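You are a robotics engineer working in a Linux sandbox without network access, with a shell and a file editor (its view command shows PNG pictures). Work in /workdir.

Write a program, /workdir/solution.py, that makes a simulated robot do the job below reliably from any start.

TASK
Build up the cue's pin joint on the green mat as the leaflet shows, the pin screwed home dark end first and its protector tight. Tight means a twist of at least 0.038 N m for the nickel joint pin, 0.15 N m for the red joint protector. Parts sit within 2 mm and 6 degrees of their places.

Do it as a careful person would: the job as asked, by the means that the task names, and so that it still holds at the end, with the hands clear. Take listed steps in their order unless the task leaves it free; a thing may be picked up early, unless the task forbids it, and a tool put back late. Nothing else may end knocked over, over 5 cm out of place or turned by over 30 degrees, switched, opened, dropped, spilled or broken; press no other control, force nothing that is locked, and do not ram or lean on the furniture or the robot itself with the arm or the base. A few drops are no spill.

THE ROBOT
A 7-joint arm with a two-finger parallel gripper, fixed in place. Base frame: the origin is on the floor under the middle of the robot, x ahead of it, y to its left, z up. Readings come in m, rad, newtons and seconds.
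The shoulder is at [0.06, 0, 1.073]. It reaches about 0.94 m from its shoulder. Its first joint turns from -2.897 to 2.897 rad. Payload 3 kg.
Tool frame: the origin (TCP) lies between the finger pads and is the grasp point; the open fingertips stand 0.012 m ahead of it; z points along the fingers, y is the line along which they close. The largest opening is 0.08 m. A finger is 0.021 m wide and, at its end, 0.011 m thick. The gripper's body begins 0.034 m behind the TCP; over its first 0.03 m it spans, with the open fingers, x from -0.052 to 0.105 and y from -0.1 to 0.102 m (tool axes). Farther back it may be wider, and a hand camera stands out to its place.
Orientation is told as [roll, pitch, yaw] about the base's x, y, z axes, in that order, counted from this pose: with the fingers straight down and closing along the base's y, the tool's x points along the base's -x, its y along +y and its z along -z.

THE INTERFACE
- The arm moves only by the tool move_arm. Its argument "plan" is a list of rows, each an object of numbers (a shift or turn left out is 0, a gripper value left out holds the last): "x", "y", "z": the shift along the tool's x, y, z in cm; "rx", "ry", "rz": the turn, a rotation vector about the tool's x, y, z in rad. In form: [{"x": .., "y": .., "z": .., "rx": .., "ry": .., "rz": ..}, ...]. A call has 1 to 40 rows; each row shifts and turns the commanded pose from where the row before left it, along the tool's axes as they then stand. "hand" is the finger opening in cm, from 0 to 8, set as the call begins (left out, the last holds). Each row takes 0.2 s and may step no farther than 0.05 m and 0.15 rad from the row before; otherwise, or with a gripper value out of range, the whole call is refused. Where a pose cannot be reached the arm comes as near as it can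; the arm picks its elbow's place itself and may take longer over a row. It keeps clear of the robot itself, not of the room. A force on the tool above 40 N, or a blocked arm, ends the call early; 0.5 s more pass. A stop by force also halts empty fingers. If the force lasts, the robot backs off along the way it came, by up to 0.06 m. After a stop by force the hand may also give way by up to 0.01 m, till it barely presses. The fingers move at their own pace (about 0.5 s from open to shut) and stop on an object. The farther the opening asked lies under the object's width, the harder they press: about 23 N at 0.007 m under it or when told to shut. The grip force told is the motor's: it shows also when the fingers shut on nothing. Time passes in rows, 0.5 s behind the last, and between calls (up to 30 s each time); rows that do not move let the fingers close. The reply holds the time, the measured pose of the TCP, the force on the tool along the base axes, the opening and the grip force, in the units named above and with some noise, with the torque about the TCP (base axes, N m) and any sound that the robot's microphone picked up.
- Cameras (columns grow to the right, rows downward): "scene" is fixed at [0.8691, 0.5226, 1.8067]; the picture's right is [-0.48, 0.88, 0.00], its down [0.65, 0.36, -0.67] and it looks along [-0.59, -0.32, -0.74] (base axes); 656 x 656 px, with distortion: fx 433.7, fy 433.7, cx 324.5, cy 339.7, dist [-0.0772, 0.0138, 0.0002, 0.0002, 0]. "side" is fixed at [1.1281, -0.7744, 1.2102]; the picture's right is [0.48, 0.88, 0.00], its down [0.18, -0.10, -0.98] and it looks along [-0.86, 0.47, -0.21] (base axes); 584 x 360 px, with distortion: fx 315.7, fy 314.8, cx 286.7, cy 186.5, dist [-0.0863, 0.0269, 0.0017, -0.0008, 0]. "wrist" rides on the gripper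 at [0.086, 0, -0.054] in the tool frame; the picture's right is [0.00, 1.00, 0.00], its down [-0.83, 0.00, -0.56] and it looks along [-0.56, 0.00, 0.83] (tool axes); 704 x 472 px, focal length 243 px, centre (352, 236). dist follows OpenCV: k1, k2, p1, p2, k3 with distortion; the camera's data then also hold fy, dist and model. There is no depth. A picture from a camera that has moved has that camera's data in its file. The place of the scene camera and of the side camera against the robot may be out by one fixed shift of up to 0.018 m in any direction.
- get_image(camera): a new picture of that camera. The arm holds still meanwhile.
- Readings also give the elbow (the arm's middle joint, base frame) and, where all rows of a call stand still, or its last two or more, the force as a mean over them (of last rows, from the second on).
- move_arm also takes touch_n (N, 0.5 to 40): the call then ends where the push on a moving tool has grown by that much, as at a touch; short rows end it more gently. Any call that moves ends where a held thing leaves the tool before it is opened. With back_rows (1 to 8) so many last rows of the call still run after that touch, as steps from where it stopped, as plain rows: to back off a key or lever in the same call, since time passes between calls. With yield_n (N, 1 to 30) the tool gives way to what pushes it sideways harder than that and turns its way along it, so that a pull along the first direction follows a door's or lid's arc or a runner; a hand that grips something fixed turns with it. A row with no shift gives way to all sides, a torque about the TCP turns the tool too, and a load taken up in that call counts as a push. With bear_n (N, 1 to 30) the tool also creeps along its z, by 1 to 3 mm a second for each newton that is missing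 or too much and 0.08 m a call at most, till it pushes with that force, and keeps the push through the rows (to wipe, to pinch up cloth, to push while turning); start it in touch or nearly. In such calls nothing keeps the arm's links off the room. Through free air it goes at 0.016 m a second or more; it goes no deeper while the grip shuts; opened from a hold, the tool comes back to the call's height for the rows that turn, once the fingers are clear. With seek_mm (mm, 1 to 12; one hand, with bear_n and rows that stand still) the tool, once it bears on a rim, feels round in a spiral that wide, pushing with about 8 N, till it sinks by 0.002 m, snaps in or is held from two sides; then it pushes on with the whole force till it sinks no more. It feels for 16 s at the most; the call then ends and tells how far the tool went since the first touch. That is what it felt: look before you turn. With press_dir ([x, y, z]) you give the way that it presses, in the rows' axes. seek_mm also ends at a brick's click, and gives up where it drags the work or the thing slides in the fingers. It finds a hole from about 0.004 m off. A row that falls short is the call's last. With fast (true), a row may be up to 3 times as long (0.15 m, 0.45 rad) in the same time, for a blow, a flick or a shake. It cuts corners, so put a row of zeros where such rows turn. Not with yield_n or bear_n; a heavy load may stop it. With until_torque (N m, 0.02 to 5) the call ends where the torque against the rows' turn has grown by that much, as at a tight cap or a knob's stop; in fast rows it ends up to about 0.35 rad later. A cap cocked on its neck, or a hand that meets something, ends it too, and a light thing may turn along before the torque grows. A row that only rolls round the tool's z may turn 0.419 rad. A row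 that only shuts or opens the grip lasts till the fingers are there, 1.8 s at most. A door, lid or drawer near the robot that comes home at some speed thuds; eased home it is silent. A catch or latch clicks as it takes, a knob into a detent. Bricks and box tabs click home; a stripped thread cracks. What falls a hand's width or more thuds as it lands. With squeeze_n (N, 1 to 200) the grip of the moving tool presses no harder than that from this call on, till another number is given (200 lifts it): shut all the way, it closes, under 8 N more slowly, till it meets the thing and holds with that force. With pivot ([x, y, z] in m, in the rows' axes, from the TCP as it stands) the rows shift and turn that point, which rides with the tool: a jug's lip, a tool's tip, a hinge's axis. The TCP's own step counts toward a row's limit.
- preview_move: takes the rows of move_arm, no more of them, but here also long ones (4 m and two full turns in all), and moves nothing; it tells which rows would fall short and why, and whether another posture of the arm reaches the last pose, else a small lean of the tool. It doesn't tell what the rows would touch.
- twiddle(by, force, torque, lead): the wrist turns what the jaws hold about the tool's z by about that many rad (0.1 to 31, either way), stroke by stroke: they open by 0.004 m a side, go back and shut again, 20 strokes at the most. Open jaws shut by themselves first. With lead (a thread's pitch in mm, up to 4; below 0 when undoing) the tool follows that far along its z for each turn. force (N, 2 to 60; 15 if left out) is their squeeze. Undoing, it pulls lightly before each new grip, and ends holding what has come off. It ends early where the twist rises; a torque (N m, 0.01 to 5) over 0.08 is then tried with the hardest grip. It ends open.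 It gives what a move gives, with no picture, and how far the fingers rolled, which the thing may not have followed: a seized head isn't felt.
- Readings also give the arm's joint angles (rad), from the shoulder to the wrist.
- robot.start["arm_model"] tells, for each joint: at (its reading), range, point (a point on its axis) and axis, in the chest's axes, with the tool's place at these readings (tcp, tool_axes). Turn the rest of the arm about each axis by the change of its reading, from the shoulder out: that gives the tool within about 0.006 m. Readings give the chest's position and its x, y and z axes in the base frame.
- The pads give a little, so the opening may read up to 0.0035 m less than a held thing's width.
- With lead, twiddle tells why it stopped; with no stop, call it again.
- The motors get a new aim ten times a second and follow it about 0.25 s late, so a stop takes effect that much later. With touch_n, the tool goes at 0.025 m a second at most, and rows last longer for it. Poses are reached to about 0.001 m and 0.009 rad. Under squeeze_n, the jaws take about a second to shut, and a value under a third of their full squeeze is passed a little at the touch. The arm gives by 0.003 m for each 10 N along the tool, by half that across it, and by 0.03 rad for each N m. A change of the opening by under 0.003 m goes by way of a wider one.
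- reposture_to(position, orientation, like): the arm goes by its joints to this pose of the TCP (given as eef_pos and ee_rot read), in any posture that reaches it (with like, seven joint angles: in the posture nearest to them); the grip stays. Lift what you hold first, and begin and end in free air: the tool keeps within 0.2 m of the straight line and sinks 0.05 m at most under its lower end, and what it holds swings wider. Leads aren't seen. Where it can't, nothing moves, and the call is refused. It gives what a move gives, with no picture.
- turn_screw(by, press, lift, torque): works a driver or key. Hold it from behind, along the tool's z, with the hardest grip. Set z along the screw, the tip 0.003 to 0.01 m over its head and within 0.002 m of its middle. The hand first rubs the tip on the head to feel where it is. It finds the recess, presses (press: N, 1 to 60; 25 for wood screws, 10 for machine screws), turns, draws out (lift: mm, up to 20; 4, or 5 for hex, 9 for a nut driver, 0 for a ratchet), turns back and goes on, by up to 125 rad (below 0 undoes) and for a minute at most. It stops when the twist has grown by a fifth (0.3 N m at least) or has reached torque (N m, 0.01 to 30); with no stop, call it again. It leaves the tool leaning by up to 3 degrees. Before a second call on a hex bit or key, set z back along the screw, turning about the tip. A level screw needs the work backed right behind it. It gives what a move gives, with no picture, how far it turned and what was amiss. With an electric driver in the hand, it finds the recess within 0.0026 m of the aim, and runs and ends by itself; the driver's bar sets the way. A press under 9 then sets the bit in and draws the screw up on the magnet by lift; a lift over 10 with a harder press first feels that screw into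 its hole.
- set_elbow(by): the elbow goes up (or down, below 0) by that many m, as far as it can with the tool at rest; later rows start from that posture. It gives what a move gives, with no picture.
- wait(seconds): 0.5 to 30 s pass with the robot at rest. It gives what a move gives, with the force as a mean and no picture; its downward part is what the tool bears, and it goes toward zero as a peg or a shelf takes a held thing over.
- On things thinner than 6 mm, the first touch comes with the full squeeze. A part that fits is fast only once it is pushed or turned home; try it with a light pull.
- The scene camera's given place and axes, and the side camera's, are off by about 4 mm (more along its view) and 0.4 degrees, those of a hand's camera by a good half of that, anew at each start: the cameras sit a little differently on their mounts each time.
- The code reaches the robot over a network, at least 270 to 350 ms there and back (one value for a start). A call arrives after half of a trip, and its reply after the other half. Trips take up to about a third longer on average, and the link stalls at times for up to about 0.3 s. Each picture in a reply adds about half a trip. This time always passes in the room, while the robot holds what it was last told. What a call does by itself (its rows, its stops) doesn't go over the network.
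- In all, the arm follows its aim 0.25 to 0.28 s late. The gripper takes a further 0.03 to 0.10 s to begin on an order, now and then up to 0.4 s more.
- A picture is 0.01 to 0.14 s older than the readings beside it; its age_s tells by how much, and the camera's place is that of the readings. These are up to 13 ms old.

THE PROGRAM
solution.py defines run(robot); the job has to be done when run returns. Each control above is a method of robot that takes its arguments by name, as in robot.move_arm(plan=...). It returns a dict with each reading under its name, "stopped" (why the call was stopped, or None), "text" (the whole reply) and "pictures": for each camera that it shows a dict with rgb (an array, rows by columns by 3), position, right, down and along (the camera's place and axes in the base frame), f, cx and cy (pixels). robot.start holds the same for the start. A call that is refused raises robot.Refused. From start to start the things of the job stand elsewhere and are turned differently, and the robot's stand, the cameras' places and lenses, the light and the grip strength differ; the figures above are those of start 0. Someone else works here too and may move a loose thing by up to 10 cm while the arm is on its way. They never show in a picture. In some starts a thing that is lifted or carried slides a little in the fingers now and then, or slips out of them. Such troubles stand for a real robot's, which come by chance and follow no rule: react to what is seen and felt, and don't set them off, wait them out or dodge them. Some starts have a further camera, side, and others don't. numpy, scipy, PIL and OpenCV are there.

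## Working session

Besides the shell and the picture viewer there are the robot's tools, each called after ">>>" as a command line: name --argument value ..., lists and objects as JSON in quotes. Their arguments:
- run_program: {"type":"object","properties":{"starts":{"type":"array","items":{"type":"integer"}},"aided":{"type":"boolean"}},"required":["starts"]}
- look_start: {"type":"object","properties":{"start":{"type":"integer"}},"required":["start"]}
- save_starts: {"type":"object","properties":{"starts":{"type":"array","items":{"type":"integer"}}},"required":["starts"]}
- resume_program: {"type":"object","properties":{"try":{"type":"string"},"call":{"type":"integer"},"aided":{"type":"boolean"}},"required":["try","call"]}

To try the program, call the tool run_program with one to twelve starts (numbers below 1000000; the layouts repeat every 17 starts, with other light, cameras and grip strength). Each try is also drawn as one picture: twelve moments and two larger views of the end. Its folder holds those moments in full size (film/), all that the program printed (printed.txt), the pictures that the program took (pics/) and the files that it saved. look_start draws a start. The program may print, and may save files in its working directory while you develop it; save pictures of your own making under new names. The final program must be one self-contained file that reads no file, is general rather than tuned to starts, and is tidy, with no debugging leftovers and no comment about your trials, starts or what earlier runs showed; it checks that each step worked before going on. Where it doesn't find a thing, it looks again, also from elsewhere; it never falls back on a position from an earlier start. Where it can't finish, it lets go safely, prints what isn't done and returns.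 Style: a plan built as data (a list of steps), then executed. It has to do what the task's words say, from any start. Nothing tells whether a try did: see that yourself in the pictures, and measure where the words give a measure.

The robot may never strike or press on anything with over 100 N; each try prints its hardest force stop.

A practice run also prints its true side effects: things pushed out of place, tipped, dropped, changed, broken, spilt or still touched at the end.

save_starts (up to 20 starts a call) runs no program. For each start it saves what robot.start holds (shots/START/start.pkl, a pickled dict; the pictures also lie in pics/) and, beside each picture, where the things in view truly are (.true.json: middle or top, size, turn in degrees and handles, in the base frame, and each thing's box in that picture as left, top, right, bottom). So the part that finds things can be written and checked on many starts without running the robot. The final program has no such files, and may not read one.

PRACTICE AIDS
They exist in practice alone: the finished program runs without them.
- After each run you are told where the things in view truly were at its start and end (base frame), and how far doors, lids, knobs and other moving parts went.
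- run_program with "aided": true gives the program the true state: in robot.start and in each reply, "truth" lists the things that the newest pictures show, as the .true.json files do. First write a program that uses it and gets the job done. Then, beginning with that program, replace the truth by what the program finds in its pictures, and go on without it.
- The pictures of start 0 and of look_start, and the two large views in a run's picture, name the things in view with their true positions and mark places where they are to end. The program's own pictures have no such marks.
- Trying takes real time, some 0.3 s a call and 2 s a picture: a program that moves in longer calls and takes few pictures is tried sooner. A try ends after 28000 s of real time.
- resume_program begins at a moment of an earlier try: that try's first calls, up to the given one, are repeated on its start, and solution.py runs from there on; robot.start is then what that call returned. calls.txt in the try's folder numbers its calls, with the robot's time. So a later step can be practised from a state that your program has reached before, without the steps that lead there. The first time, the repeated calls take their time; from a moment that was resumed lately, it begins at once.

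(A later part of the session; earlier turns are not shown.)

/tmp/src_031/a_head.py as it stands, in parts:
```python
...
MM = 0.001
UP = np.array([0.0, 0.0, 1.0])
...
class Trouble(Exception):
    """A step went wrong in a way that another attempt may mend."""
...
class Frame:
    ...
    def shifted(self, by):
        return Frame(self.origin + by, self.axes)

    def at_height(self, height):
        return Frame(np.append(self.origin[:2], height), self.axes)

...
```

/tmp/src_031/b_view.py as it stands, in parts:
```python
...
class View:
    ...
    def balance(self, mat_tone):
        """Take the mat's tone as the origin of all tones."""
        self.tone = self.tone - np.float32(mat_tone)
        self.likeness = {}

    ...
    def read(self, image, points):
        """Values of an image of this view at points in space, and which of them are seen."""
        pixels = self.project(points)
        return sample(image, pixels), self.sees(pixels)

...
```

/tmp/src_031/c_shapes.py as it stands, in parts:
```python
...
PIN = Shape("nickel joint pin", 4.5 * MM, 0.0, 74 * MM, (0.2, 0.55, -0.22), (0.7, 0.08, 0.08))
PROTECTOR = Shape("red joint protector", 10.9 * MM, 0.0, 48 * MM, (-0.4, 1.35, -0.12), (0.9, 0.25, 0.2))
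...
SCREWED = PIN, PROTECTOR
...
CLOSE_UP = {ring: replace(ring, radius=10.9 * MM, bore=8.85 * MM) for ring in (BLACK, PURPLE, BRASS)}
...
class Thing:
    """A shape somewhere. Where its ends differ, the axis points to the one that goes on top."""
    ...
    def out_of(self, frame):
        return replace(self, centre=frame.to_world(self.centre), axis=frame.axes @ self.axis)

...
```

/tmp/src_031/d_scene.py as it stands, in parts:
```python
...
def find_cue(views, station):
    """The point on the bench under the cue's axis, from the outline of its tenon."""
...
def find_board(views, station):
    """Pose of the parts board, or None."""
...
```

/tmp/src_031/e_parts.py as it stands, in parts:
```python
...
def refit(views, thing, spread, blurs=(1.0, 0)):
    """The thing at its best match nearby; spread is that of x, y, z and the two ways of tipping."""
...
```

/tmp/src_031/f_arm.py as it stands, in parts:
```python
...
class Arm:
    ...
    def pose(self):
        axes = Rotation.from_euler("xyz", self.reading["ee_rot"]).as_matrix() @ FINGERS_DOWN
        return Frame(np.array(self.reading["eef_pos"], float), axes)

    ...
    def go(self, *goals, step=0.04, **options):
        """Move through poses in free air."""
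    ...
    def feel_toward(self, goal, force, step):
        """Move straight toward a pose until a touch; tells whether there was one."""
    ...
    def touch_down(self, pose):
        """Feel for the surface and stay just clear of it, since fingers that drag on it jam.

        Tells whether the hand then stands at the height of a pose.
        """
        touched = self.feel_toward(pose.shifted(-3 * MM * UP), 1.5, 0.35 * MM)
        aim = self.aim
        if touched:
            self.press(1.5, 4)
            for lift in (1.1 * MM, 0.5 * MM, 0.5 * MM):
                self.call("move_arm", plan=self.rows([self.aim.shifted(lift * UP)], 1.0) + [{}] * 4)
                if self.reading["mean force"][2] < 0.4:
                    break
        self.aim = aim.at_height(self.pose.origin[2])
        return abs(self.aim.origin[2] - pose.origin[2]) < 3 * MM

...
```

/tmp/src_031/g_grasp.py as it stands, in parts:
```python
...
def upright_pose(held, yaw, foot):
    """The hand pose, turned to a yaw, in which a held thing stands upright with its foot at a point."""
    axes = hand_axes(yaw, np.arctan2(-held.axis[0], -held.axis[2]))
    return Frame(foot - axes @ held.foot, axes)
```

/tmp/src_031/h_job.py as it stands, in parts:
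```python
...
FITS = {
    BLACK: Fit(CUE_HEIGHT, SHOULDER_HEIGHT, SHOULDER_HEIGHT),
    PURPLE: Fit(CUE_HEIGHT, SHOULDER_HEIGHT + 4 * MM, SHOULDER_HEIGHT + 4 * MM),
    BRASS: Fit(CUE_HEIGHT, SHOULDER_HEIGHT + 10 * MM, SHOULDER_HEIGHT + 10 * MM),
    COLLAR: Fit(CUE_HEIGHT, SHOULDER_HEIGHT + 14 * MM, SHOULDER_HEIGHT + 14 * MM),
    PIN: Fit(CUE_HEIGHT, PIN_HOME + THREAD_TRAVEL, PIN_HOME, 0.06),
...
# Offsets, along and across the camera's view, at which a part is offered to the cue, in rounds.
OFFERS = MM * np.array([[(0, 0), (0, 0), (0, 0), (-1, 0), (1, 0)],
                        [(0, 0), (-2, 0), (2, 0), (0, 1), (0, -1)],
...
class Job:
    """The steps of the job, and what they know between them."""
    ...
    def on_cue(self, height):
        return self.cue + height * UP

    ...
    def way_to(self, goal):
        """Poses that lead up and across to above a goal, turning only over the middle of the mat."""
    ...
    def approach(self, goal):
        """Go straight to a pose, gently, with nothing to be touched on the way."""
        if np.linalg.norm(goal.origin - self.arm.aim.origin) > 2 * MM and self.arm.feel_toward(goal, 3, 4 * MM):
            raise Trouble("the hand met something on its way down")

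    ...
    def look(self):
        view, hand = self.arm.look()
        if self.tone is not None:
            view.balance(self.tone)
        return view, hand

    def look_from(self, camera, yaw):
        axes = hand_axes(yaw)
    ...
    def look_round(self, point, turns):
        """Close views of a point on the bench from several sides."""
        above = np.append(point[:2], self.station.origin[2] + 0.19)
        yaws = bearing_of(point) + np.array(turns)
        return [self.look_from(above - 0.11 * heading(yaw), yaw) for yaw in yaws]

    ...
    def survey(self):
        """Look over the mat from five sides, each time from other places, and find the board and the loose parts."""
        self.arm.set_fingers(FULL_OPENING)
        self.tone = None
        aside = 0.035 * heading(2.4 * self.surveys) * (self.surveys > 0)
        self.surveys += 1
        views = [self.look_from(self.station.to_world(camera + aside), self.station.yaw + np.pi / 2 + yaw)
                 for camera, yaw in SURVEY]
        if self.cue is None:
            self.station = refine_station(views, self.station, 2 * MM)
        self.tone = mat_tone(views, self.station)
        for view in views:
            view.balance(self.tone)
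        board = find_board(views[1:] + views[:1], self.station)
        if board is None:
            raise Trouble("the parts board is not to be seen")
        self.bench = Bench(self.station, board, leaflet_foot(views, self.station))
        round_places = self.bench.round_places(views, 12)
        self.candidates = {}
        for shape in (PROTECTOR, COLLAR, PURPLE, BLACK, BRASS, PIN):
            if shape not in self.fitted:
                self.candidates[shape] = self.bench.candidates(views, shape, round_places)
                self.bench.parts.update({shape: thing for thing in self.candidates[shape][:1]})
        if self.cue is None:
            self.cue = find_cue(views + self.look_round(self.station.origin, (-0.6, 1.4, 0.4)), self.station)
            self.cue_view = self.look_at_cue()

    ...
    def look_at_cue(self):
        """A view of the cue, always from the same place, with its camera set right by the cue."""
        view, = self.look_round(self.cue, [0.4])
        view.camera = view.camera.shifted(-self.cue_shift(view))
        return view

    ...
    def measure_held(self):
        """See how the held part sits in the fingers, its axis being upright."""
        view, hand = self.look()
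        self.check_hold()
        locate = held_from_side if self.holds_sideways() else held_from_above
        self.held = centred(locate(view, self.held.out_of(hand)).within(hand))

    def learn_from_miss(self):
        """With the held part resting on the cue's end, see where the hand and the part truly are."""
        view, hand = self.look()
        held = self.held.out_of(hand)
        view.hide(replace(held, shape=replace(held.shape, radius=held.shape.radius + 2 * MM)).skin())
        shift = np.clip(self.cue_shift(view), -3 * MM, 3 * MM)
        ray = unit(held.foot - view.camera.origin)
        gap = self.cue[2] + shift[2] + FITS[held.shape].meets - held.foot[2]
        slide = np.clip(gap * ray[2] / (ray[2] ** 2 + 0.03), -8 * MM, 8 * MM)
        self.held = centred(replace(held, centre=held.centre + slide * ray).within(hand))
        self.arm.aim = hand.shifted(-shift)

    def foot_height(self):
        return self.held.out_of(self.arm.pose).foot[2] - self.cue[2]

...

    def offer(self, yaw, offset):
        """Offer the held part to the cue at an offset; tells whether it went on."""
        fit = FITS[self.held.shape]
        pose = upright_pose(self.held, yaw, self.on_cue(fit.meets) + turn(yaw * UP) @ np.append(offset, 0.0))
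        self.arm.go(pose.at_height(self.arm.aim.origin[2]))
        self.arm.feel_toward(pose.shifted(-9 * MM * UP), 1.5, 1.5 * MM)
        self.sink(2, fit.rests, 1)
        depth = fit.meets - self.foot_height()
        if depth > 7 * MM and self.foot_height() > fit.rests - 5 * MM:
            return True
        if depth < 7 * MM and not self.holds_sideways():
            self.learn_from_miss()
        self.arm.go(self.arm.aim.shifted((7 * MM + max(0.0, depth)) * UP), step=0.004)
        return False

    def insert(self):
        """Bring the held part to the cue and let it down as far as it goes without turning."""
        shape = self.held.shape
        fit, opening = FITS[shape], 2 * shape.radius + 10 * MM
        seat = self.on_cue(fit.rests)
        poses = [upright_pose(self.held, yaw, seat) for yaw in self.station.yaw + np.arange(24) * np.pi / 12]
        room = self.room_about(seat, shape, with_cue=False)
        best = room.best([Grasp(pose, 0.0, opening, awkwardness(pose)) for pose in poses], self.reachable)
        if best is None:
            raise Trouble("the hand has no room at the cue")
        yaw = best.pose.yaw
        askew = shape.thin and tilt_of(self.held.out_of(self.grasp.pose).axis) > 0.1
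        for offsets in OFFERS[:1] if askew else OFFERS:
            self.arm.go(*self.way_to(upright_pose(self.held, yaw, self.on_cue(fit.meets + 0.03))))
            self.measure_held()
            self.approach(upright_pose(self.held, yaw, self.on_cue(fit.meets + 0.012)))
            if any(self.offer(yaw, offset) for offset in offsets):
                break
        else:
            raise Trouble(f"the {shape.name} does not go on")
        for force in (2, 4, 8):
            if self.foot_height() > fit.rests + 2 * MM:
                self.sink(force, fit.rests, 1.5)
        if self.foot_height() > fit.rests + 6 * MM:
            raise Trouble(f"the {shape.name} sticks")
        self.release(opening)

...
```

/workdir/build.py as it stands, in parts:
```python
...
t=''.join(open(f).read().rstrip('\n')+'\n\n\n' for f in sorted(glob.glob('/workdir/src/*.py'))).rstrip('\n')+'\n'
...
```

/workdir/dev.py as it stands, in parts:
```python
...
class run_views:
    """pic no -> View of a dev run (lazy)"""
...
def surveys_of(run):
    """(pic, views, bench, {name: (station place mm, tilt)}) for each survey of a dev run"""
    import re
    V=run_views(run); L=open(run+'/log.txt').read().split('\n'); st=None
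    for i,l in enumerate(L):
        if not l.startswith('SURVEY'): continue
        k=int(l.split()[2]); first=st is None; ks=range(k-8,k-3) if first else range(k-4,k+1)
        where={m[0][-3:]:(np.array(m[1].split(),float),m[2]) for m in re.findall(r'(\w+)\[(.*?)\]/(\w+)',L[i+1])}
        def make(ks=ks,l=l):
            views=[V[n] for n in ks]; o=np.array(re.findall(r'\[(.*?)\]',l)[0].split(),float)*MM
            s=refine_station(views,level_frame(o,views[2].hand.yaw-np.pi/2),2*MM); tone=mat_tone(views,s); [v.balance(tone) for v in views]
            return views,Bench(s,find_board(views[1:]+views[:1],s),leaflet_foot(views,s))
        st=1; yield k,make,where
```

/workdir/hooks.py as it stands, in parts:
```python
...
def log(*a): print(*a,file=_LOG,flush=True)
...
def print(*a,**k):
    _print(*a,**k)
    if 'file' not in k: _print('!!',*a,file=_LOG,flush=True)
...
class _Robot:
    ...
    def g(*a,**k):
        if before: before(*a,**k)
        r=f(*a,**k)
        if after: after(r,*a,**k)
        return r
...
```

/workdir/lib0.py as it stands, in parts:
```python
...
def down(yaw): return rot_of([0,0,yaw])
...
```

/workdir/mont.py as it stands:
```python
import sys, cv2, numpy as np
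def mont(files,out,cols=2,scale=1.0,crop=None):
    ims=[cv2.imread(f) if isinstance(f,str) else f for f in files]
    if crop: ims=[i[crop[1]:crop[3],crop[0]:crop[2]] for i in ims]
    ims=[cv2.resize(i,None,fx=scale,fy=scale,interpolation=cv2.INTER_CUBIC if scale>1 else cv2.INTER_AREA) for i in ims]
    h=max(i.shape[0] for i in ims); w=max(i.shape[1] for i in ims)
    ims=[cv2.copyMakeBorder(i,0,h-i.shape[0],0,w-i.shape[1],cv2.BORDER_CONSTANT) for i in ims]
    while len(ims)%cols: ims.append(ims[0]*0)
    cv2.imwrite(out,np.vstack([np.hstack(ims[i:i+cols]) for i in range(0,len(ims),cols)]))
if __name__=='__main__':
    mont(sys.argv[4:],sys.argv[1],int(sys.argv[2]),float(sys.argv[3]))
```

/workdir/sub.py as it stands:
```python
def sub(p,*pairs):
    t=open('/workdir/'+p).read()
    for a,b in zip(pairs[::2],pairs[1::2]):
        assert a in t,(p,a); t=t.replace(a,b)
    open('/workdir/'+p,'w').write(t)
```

View /workdir/v/a.png

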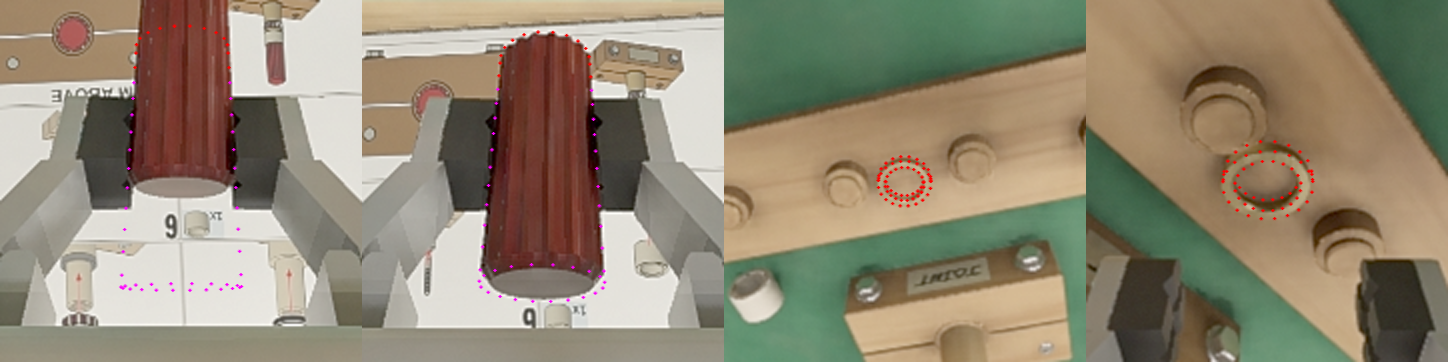

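```bash
cd /workdir && cat > /tmp/hv3.py <<'EOF'
exec(open('/workdir/dev.py').read())
import re
vec=lambda l,k=0:np.array(re.findall(r'\[(.*?)\]',l)[k].split(),float)*MM
for run in sorted(glob.glob('runs/0[23][0-9]_start*')):
    if int(run[5:8]) not in (26,27,31): continue
    try: V=run_views(run); L=open(run+'/log.txt').read().split('\n')
    except Exception: continue
    for i,l in enumerate(L):
        if l.startswith('  HELD') and 'ONE' in L[i-1] and 'ONE' in L[i-2] and abs(float(l.split()[-1]))<40 and (' red ' in L[i-1] or "pin's" in L[i-1]):
            k=int(L[i-2].split()[2]); sh=PIN if 'pin' in L[i-2] else PROTECTOR
            try: v=V[k]
            except Exception: continue
            foot=Thing(CLOSE_UP[sh],vec(L[i-2])-vec(L[i-2],1),UP); row=''
            s=refit([v],foot,[2.5*MM,2.5*MM,0,0,0],blurs=(1.5,.7,0)); row+='%.2f (%.1f)'%(s.score,1000*np.linalg.norm(s.centre-foot.centre))
            for dz in (0,-8,-16,-24):
                s=refit([v],replace(foot,centre=foot.centre+dz*MM*UP),[2.5*MM,2.5*MM,3*MM,0,0],blurs=(1.5,.7,0)); d=(s.centre-foot.centre)*1000
                row+=' | %.2f %4.1f %5.1f'%(s.score,np.hypot(*d[:2]),d[2])
            print(run[5:],sh.name[:3],row,flush=True)
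EOF
python /tmp/hv3.py
```

```text
026_start41 nic 0.65 (0.3) | 0.65  0.4   0.2 | 0.64  1.1  -1.4 | 0.62  4.5  -6.0 | 0.60  7.9 -10.6
026_start41 red 0.44 (6.6) | 0.49  1.6  -5.9 | 0.50  0.9  -9.4 | 0.50  1.3  -9.8 | 0.35  2.0 -25.3
027_start34 nic 0.66 (0.5) | 0.66  0.8   0.3 | 0.65  1.6  -2.4 | 0.65  2.4  -3.2 | 0.53  3.9 -13.6
027_start38 nic 0.66 (0.4) | 0.68  2.1   1.8 | 0.65  1.0  -1.6 | 0.63  3.9  -6.2 | 0.54  3.2 -13.3
027_start38 red 0.44 (5.2) | 0.50  0.3  -6.6 | 0.51  1.2  -7.9 | 0.49  3.3 -10.8 | 0.38  1.8 -24.3
027_start39 nic 0.69 (0.4) | 0.69  0.8   1.2 | 0.69  0.5  -0.1 | 0.66  4.9  -6.0 | 0.65  6.2  -7.7
027_start39 red 0.44 (4.4) | 0.48  5.7   3.8 | 0.45  0.4 -10.6 | 0.47  2.1 -13.5 | 0.51  6.0 -24.2
027_start40 nic 0.67 (1.1) | 0.67  0.9  -0.2 | 0.67  0.2  -1.1 | 0.65  1.9  -3.1 | 0.62  4.3  -5.7
027_start40 red 0.42 (4.3) | 0.50  2.3  -6.4 | 0.50  2.4 -10.3 | 0.54  5.5 -13.6 | 0.54  5.7 -13.7
027_start43 nic 0.69 (0.1) | 0.69  0.4   0.4 | 0.68  1.1  -1.3 | 0.63  5.0  -6.5 | 0.62  8.6 -11.2
027_start43 red 0.39 (5.5) | 0.48  3.3  -4.2 | 0.50  1.3  -7.0 | 0.49  2.8 -10.5 | 0.40  1.9 -25.8
027_start46 nic 0.68 (0.1) | 0.68  0.6   0.8 | 0.67  1.5  -1.4 | 0.65  4.8  -5.6 | 0.64  6.6  -8.2
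027_start46 red 0.41 (7.7) | 0.46  3.7  -4.8 | 0.46  1.8  -6.9 | 0.46  1.5 -10.0 | 0.37  2.2 -21.9
027_start47 nic 0.63 (0.6) | 0.63  1.5  -1.1 | 0.63  3.9  -3.7 | 0.63  6.1  -6.5 | 0.62  8.5  -9.1
027_start47 red 0.43 (6.5) | 0.48  2.1  -4.6 | 0.49  3.8 -10.8 | 0.49  4.0 -10.9 | 0.33  2.7 -23.1
027_start48 nic 0.67 (1.3) | 0.69  2.9   1.6 | 0.68  2.1   0.8 | 0.63  3.9  -6.5 | 0.59  7.7 -12.8
027_start48 red 0.43 (8.2) | 0.51  0.6  -7.2 | 0.52  0.5  -7.3 | 0.51  0.8  -7.9 | 0.39  3.5 -24.9
027_start49 nic 0.65 (0.3) | 0.68  2.7   2.9 | 0.65  0.3   0.1 | 0.61  3.9  -5.3 | 0.59 10.5 -13.7
027_start49 red 0.37 (3.8) | 0.49  1.5  -5.6 | 0.48  0.4  -7.8 | 0.49  3.1 -10.3 | 0.44  7.1 -17.2
031_start85 nic 0.68 (1.4) | 0.69  0.8   0.6 | 0.68  2.4  -1.1 | 0.66  5.4  -4.6 | 0.60  8.2 -13.1
031_start86 nic 0.70 (2.1) | 0.70  0.3   2.1 | 0.70  2.3  -0.2 | 0.70  2.8  -0.7 | 0.65  6.8  -5.8
031_start86 red 0.46 (3.3) | 0.47  2.4   0.9 | 0.47  2.6   0.7 | 0.46  7.3  -4.3 | 0.36  0.3 -26.3
031_start87 nic 0.66 (1.6) | 0.66  1.7  -0.1 | 0.66  3.1  -1.8 | 0.66  4.4  -3.0 | 0.60  6.7 -10.9
031_start87 red 0.42 (1.4) | 0.43  0.7   2.2 | 0.41  4.2  -3.1 | 0.40  6.6 -10.0 | 0.31  1.8 -26.0
031_start88 nic 0.67 (0.6) | 0.67  0.1  -0.6 | 0.67  2.3  -3.5 | 0.66  3.8  -5.4 | 0.58  4.8 -13.1
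031_start88 red 0.48 (2.4) | 0.48  2.0   0.4 | 0.48  2.6  -0.1 | 0.33  2.1 -14.8 | 0.35  1.4 -25.0
031_start89 nic 0.70 (0.7) | 0.70  0.3  -0.4 | 0.69  1.0  -2.0 | 0.68  2.3  -3.6 | 0.63  7.2  -9.4
031_start89 red 0.51 (0.8) | 0.51  0.9   0.2 | 0.52  1.2  -3.1 | 0.48  5.7  -7.8 | 0.37  2.8 -20.3
031_start90 nic 0.67 (1.0) | 0.68  0.2   0.9 | 0.67  2.1  -1.4 | 0.66  3.8  -3.2 | 0.63  8.6  -9.7
031_start90 red 0.45 (0.7) | 0.47  1.7  -5.2 | 0.49  3.6  -8.5 | 0.50  6.4 -16.5 | 0.39  1.4 -25.1
031_start91 nic 0.67 (0.2) | 0.67  1.5   1.6 | 0.66  1.3  -2.0 | 0.65  2.4  -3.2 | 0.62  6.2  -8.1
031_start91 red 0.47 (1.3) | 0.48  0.3   1.2 | 0.48  4.6  -4.2 | 0.36  5.1 -15.9 | 0.35  2.0 -26.0
031_start92 nic 0.67 (0.8) | 0.69  1.7   2.8 | 0.65  2.6  -2.9 | 0.65  3.5  -3.8 | 0.57  4.4 -10.9
031_start92 red 0.46 (3.3) | 0.47  0.8   2.5 | 0.46  4.9  -2.4 | 0.32  3.7 -14.7 | 0.37  0.7 -26.3
031_start93 nic 0.67 (1.0) | 0.69  1.3   2.5 | 0.69  0.3   1.4 | 0.63  5.2  -5.9 | 0.60  9.0 -11.5
031_start93 red 0.63 (5.9) | 0.61  1.2   1.4 | 0.64  5.7 -12.5 | 0.62  3.8 -14.3 | 0.60  2.5 -15.3
031_start93 red 0.49 (0.6) | 0.50  1.3   1.4 | 0.50  1.1  -0.3 | 0.40  4.0 -15.7 | 0.42  5.2 -16.8
```

```bash
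cd /workdir && cat > solution.py <<'EOF'
import numpy as np
def run(robot):
    def mv(tag, **k):
        r=robot.move_arm(**k); print(tag, np.round(np.array(r['eef_pos'])*1000,1), r['ft_force'], r['grasp_force'], r['grip_width'], (r['stopped'] or '')[:70]); return r
    for opts in ({}, {}, {'squeeze_n':25}, {}, {'squeeze_n':12}, {}):
        if opts: mv('squeeze', plan=[{}]*6, **opts)
        mv('down', plan=[{'z':0.035}]*30, touch_n=1.5)
        mv('bear', plan=[{}]*4, bear_n=1.5)
        mv('up', plan=[{'z':-0.25}]*2+[{}])
EOF
```

```text
(no output)
```

>>> resume_program --try "runs/031_start89" --call 260

```text
start 89: the program ran to its end; ended at 761 s after 20 calls; force stops 2, the hardest at 40 N; side effects: none; picture: runs/032_start89/film.png
truly, at the start (base frame, m): cream joint collar middle [0.288, 0.564, 0.751], turned 2.0 degrees; nickel joint pin middle [0.329, 0.508, 0.788], turned -1.0 degrees; red joint protector middle [0.341, 0.393, 0.764], turned 137.0 degrees; screw-in bumper middle [0.51, 0.583, 0.875], turned 0.0 degrees; cream butt cap middle [0.51, 0.583, 0.872], turned 0.0 degrees; red trim ring middle [0.51, 0.583, 0.858], turned 0.0 degrees; black stitch ring middle [0.51, 0.583, 0.853], turned 0.0 degrees; joint parts board middle [0.248, 0.51, 0.755], turned -1.0 degrees; cracked sleeve middle [0.51, 0.583, 0.818], turned 0.0 degrees; sleeve middle [0.615, 0.458, 0.772], turned 0.0 degrees
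truly, at the end (base frame, m): nickel joint pin middle [0.324, 0.509, 0.788], turned -2.0 degrees; red joint protector middle [0.341, 0.393, 0.764], turned 137.0 degrees; blue chalk box middle [-0.06, 0.478, 0.751], turned 8.0 degrees; joint parts board middle [0.242, 0.51, 0.755], turned -1.0 degrees; green tip tin middle [-0.06, 0.573, 0.748], turned -6.0 degrees; white mailer right inner wall middle [-0.162, 0.5, 0.741], turned to 0.0 degrees (shut 90.0, open 0.0); white mailer right wall top middle [-0.195, 0.5, 0.741], turned to 0.0 degrees (shut 90.0, open 0.0); white mailer right front ear middle [-0.238, 0.417, 0.741], turned to -0.0 degrees (shut 90.0, open 0.0); white mailer right outer wall middle [-0.228, 0.5, 0.741], turned to -0.0 degrees (shut 90.0, open 0.0); white mailer right back ear middle [-0.238, 0.583, 0.741], turned to 0.0 degrees (shut 90.0, open 0.0); white mailer front wall middle [-0.345, 0.416, 0.741], turned to 0.0 degrees (shut 90.0, open 0.0); white mailer right lid wing middle [-0.244, 0.669, 0.741], turned to 0.0 degrees (shut 90.0, open 0.0); pin joint leaflet middle [0.12, 0.811, 0.873], turned 4.0 degrees; white mailer middle [-0.345, 0.5, 0.741], turned 0.0 degrees
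truly, parts that move: white mailer right inner wall turns from 90 (shut) to 0 (open) degrees: 0 at the start, 0 to 0 on the way, 0 at the end; white mailer right outer wall turns from 90 (shut) to 0 (open) degrees: -0 at the start, -0 to -0 on the way, -0 at the end; white mailer right front ear turns from 90 (shut) to 0 (open) degrees: -0 at the start, -0 to -0 on the way, -0 at the end; white mailer right back ear turns from 90 (shut) to 0 (open) degrees: 0 at the start, 0 to 0 on the way, 0 at the end; white mailer right lid wing turns from 90 (shut) to 0 (open) degrees: 0 at the start, 0 to 0 on the way, 0 at the end; white mailer front wall turns from 90 (shut) to 0 (open) degrees: 0 at the start, 0 to 0 on the way, 0 at the end; white mailer back wall turns from 90 (shut) to 0 (open) degrees: -0 at the start, -0 to -0 on the way, -0 at the end; white mailer lid turns from 90 (shut) to 0 (open) degrees: -0 at the start, -0 to -0 on the way, -0 at the end
down [ 66.1 399.  765.9] [-0.2, 0.5, 0.3] 0.1 0.0152 
bear [ 66.4 397.8 764.3] [-0.2, -0.4, 0.5] 0.1 0.0152 
up [ 66.8 398.3 769.7] [0.5, -0.5, -1.0] 0.0 0.0152 
down [ 66.6 399.9 756.3] [0.0, -0.1, 0.3] 0.0 0.0152 
bear [ 65.6 398.4 756. ] [-0.8, -0.1, -0.4] 0.1 0.0152 
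up [ 66.5 398.7 759.4] [-0.7, -0.4, 0.3] 0.0 0.0152 
squeeze [ 66.5 398.8 759.4] [-0.4, 0.1, 0.5] 0.0 0.0152 
down [ 66.2 399.  752. ] [0.7, -0.8, -0.9] 0.0 0.0152 stopped in row 21: the force on the tool changed by as much as was ask
bear [ 66.4 400.7 752.8] [0.7, 2.3, 2.5] 0.2 0.0153 
up [ 64.8 398.6 756.4] [0.8, 0.5, -0.5] 0.0 0.0152 
down [ 65.  399.7 752.1] [0.5, 0.4, 1.1] 0.1 0.0152 stopped in row 14: the force on the tool changed by as much as was ask
bear [ 65.6 399.7 751.5] [0.1, -0.9, 2.9] 0.1 0.0152 
up [ 65.1 398.5 756.8] [-0.2, -0.3, 0.2] 0.1 0.0152 
squeeze [ 65.  398.6 756.8] [0.0, -1.0, -1.2] 0.0 0.0152 
down [ 65.3 398.7 752.9] [0.8, -0.1, -0.1] 0.0 0.0152 stopped in row 12: the force on the tool changed by as much as was ask
bear [ 65.3 398.7 752.8] [-0.1, -0.5, 3.1] 0.1 0.0152 
up [ 65.1 398.9 754.8] [0.4, -0.1, 0.7] 0.0 0.0152 
down [ 64.1 399.5 751.4] [-0.8, 0.4, 0.1] 0.0 0.0152 stopped in row 11: the force on the tool passed its limit at 40 N (the
bear [ 64.1 399.5 751.3] [-0.3, 0.5, 0.0] 0.1 0.0152 
up [ 64.1 397.8 757.7] [0.3, -0.8, 0.9] 0.1 0.0152
```

```bash
cd /workdir && ls runs/032_start89 runs/032_start89/film | head -40; grep -h "passed its limit" runs/0[12][0-9]_start*/log.txt runs/03[01]_start*/log.txt | cut -c1-150 | head; grep -c "touch_n=1.5" runs/0[23][0-9]_start*/log.txt | awk -F: '{s+=$2} END {print s}'; python - <<'EOF'
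import cv2,glob
fs=sorted(glob.glob('/workdir/runs/032_start89/film/*')); im=cv2.imread('/workdir/runs/032_start89/film.png'); print(im.shape)
EOF
```

```text
runs/032_start89:
calls.txt
film
film.png
printed.txt
solution.py

runs/032_start89/film:
00_0s.png
01_25s.png
02_74s.png
03_100s.png
04_130s.png
05_176s.png
06_232s.png
07_298s.png
08_371s.png
09_475s.png
10_624s.png
11_761s.png
    #120 mv3 hand=0 t266 p 533.3 513.5 753.4 r 0.00 -0.00 1.30 F -0.7 -1.1 5.8 M 0.04 w 30.6 g 0 stopped in row 1: the force on the tool passed its li
    #172 mv3 hand=0 t398 p 535.1 513.1 751.6 r -0.00 0.00 -1.84 F -0.8 -0.9 5.8 M -0.02 w 25.2 g 0 stopped in row 1: the force on the tool passed its 
    #227 mv3 hand=0 t531 p 486.9 543.6 752.5 r -0.00 0.01 1.83 F -0.9 -0.7 4.1 M -0.04 w 35.0 g 5 stopped in row 1: the force on the tool passed its l
    #38 mv3 hand=0 t102 p 398.8 508.1 753.0 r 0.00 0.00 1.82 F -0.2 0.6 5.8 M 0.02 w 26.7 g 0 stopped in row 1: the force on the tool passed its limit
    #94 mv3 hand=0 t245 p 244.1 400.1 753.1 r 0.00 0.00 1.31 F -1.5 -2.2 9.0 M 0.00 w 25.3 g 0 stopped in row 1: the force on the tool passed its limi
    #122 mv3 hand=0 t319 p 242.7 401.8 752.5 r 0.00 0.00 -1.57 F -0.6 -0.9 4.4 M -0.01 w 20.9 g 42 stopped in row 1: the force on the tool passed its 
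    #99 mv6 touch_n=1.5 t232 p 120.1 538.4 751.6 r 0.00 0.00 2.35 F 0.0 -0.6 0.1 M 0.01 w 36.8 g 0 stopped in row 5: the force on the tool passed its 
    #65 mv6 touch_n=1.5 t164 p 320.3 417.1 752.3 r 0.00 -0.00 1.31 F -1.0 0.1 -0.2 M 0.01 w 36.8 g 0 stopped in row 5: the force on the tool passed it
    #103 mv6 touch_n=1.5 t263 p 287.3 488.1 751.0 r 0.00 -0.00 0.92 F -0.4 -0.3 -0.7 M 0.00 w 37.2 g 0 stopped in row 4: the force on the tool passed 
    #45 mv7 touch_n=1.5 t321 p 118.9 538.2 753.0 r -0.00 0.00 2.36 F -0.1 -0.6 -0.4 M -0.01 w 36.3 g 0 stopped in row 6: the force on the tool passed 
937
(1000, 1280, 3)
```

View /workdir/runs/032_start89/film.png

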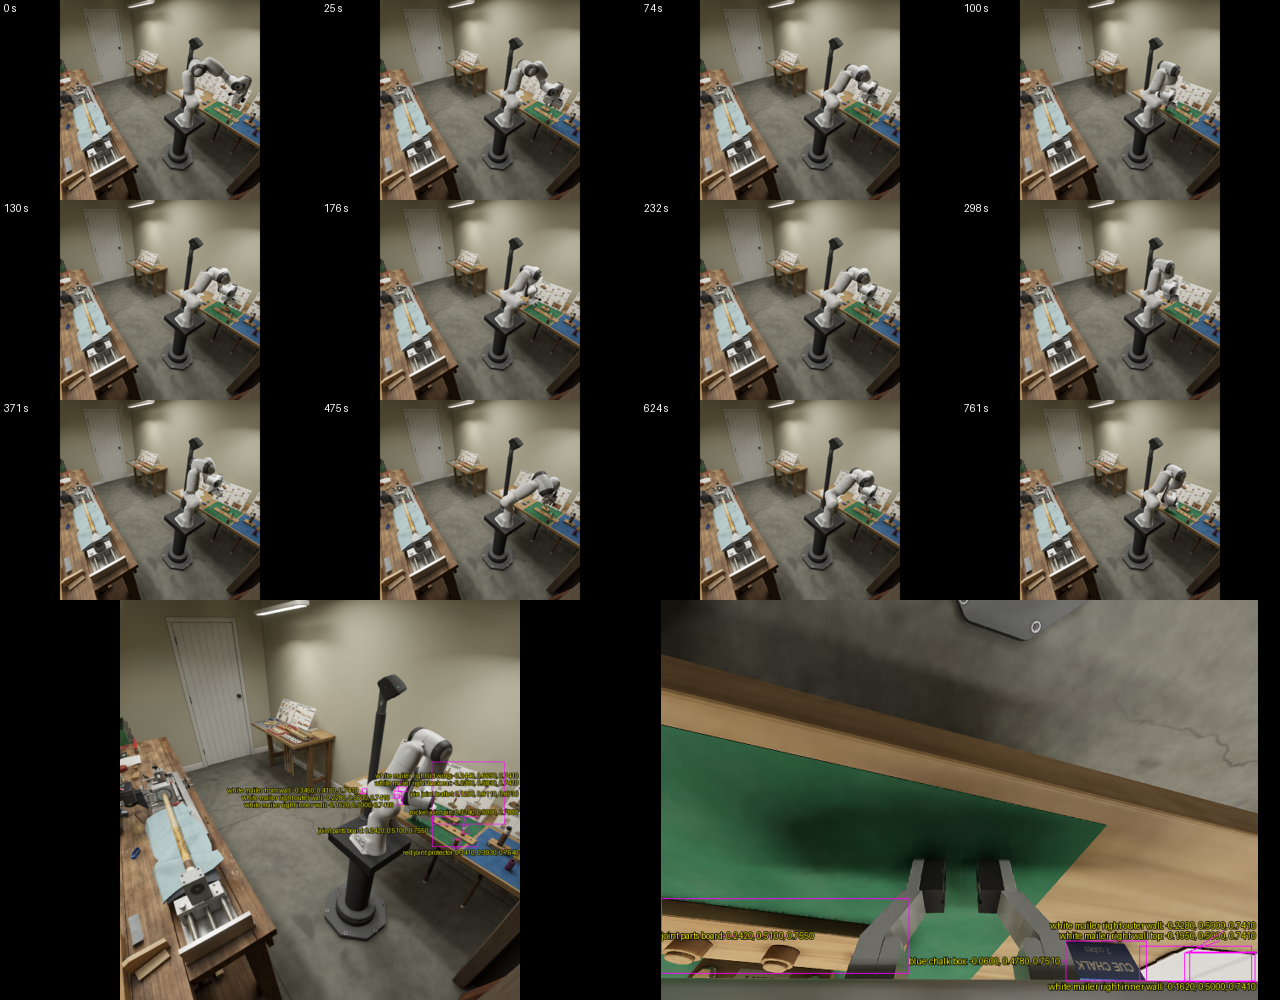

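```bash
cd /workdir && grep -ho "passed its limit at [0-9]* N" runs/*/log.txt runs/*/printed.txt 2>/dev/null | sort | uniq -c; grep -H "passed its limit" runs/*/log.txt | cut -c1-120 | sed 's/runs\///; s/\/log.txt: *//' | awk '{print $1,$2,$3,$10,$11}' | tail -22
```

```text
     17 passed its limit at 40 N
023_start27#120 mv3 hand=0 0.00 -0.00
023_start27#172 mv3 hand=0 -0.00 0.00
023_start27#227 mv3 hand=0 -0.00 0.01
023_start44#38 mv3 hand=0 0.00 0.00
023_start44#94 mv3 hand=0 0.00 0.00
023_start44#122 mv3 hand=0 0.00 0.00
024_start0#99 mv6 touch_n=1.5 0.00 0.00
024_start14#65 mv6 touch_n=1.5 0.00 -0.00
024_start3#103 mv6 touch_n=1.5 0.00 -0.00
025_start0#45 mv7 touch_n=1.5 -0.00 0.00
025_start0#78 mv15 touch_n=1.5 -0.00 0.00
025_start0#126 mv7 touch_n=1.5 0.00 0.00
028_start60#370 mv3 hand=0 0.00 -0.42
031_start89#261 mv22 touch_n=1.5 -0.00 -0.00
031_start89#262 mv4 bear_n=1.5 -0.00 -0.00
```

```bash
cd /workdir && python - <<'EOF'
from sub import sub
sub('src/h_job.py',
'''            view.balance(self.tone)
        board = find_board(''','''            view.balance(self.tone)
        if self.cue is None:
            self.locate_cue(views)
        board = find_board(''',
'''        if self.cue is None:
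            self.cue = find_cue(views + self.look_round(self.station.origin, (-0.6, 1.4, 0.4)), self.station)
            self.cue_view = self.look_at_cue()
''','''
    def locate_cue(self, views):
        self.cue = find_cue(views + self.look_round(self.station.origin, (-0.6, 1.4, 0.4)), self.station)
        self.station = self.station.at_height(self.cue[2])
        self.cue_view = self.look_at_cue()
''',
'''        if self.cue is None:
            self.station = refine_station''','''        if self.cue_view is None:
            self.station = refine_station''',
'''        if self.cue is None:
            self.locate_cue''','''        if self.cue_view is None:
            self.locate_cue''',
'''            self.arm.go(*self.way_to(upright_pose(self.held, yaw, self.on_cue(fit.meets + 0.03))))
            self.measure_held()
            self.approach(upright_pose(self.held, yaw, self.on_cue(fit.meets + 0.012)))
''','''            self.bring_over_cue(yaw)
''',
'''    def offer(self, yaw, offset):''','''    def bring_over_cue(self, yaw):
        """Bring the held part upright to just above the cue. An early touch tells how far it has slid down."""
        meets = FITS[self.held.shape].meets
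        for _ in range(2):
            gripped = self.held
            self.arm.go(*self.way_to(upright_pose(gripped, yaw, self.on_cue(meets + 0.03))))
            self.measure_held()
            if not self.arm.feel_toward(upright_pose(self.held, yaw, self.on_cue(meets + 0.012)), 3, 2 * MM):
                return
            self.held = gripped
            self.held = replace(gripped, centre=gripped.centre - gripped.axis * (self.foot_height() - meets))
        raise Trouble(f"the {self.held.shape.name} meets something above the cue")

    def offer(self, yaw, offset):''',
'-8 * MM, 8 * MM)','-12 * MM, 12 * MM)',
'[[(0, 0), (0, 0), (0, 0), (-1, 0), (1, 0)],','[[(0.7, 0), (0, 0), (0, 0), (-1, 0), (1, 0)],')
sub('src/f_arm.py','pose.origin[2]) < 3 * MM','pose.origin[2]) < 3.5 * MM')
EOF
grep -n "def survey" -A32 src/h_job.py
```

```text
155:    def survey(self):
156-        """Look over the mat from five sides, each time from other places, and find the board and the loose parts."""
157-        self.arm.set_fingers(FULL_OPENING)
158-        self.tone = None
159-        aside = 0.035 * heading(2.4 * self.surveys) * (self.surveys > 0)
160-        self.surveys += 1
161-        views = [self.look_from(self.station.to_world(camera + aside), self.station.yaw + np.pi / 2 + yaw)
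162-                 for camera, yaw in SURVEY]
163-        if self.cue_view is None:
164-            self.station = refine_station(views, self.station, 2 * MM)
165-        self.tone = mat_tone(views, self.station)
166-        for view in views:
167-            view.balance(self.tone)
168-        if self.cue_view is None:
169-            self.locate_cue(views)
170-        board = find_board(views[1:] + views[:1], self.station)
171-        if board is None:
172-            raise Trouble("the parts board is not to be seen")
173-        self.bench = Bench(self.station, board, leaflet_foot(views, self.station))
174-        round_places = self.bench.round_places(views, 12)
175-        self.candidates = {}
176-        for shape in (PROTECTOR, COLLAR, PURPLE, BLACK, BRASS, PIN):
177-            if shape not in self.fitted:
178-                self.candidates[shape] = self.bench.candidates(views, shape, round_places)
179-                self.bench.parts.update({shape: thing for thing in self.candidates[shape][:1]})
180-
181-    def locate_cue(self, views):
182-        self.cue = find_cue(views + self.look_round(self.station.origin, (-0.6, 1.4, 0.4)), self.station)
183-        self.station = self.station.at_height(self.cue[2])
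184-        self.cue_view = self.look_at_cue()
185-
186-    def sides_of(self, thing):
187-        """Turns from which to look at a part: at its ends and its side, or from two new sides if it is upright."""
```

```bash
cd /workdir && python - <<'EOF'
from sub import sub
sub('src/h_job.py','''            self.held = gripped
            self.held = replace(gripped, centre=gripped.centre - gripped.axis * (self.foot_height() - meets))
''','''            slide = (gripped.out_of(self.arm.pose).foot - self.on_cue(meets))[2]
            self.held = replace(gripped, centre=gripped.centre - slide * gripped.axis)
''')
EOF
cat > slid.py <<'EOF'


# dev only: hold the long parts higher up than the program believes, as after a slide in the fingers
_pk=Job.pick; _slid=set()
def _pick(j,t,g):
    if t.shape not in SCREWED or t.lying or t.shape in _slid: return _pk(j,t,g)
    _slid.add(t.shape); d=np.random.default_rng(int(abs(j.station.origin[0]*1e7))%9973+len(_slid)).uniform(5,19)*MM
    _pk(j,t,replace(g,pose=g.pose.shifted(d*UP))); j.held=replace(j.held,centre=j.held.centre+d*j.held.axis); j.grasp=g; print('x: SLID %.0f'%(d*1000))
Job.pick=_pick
EOF
python build.py slid.py
```

```text
1800 lines
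```

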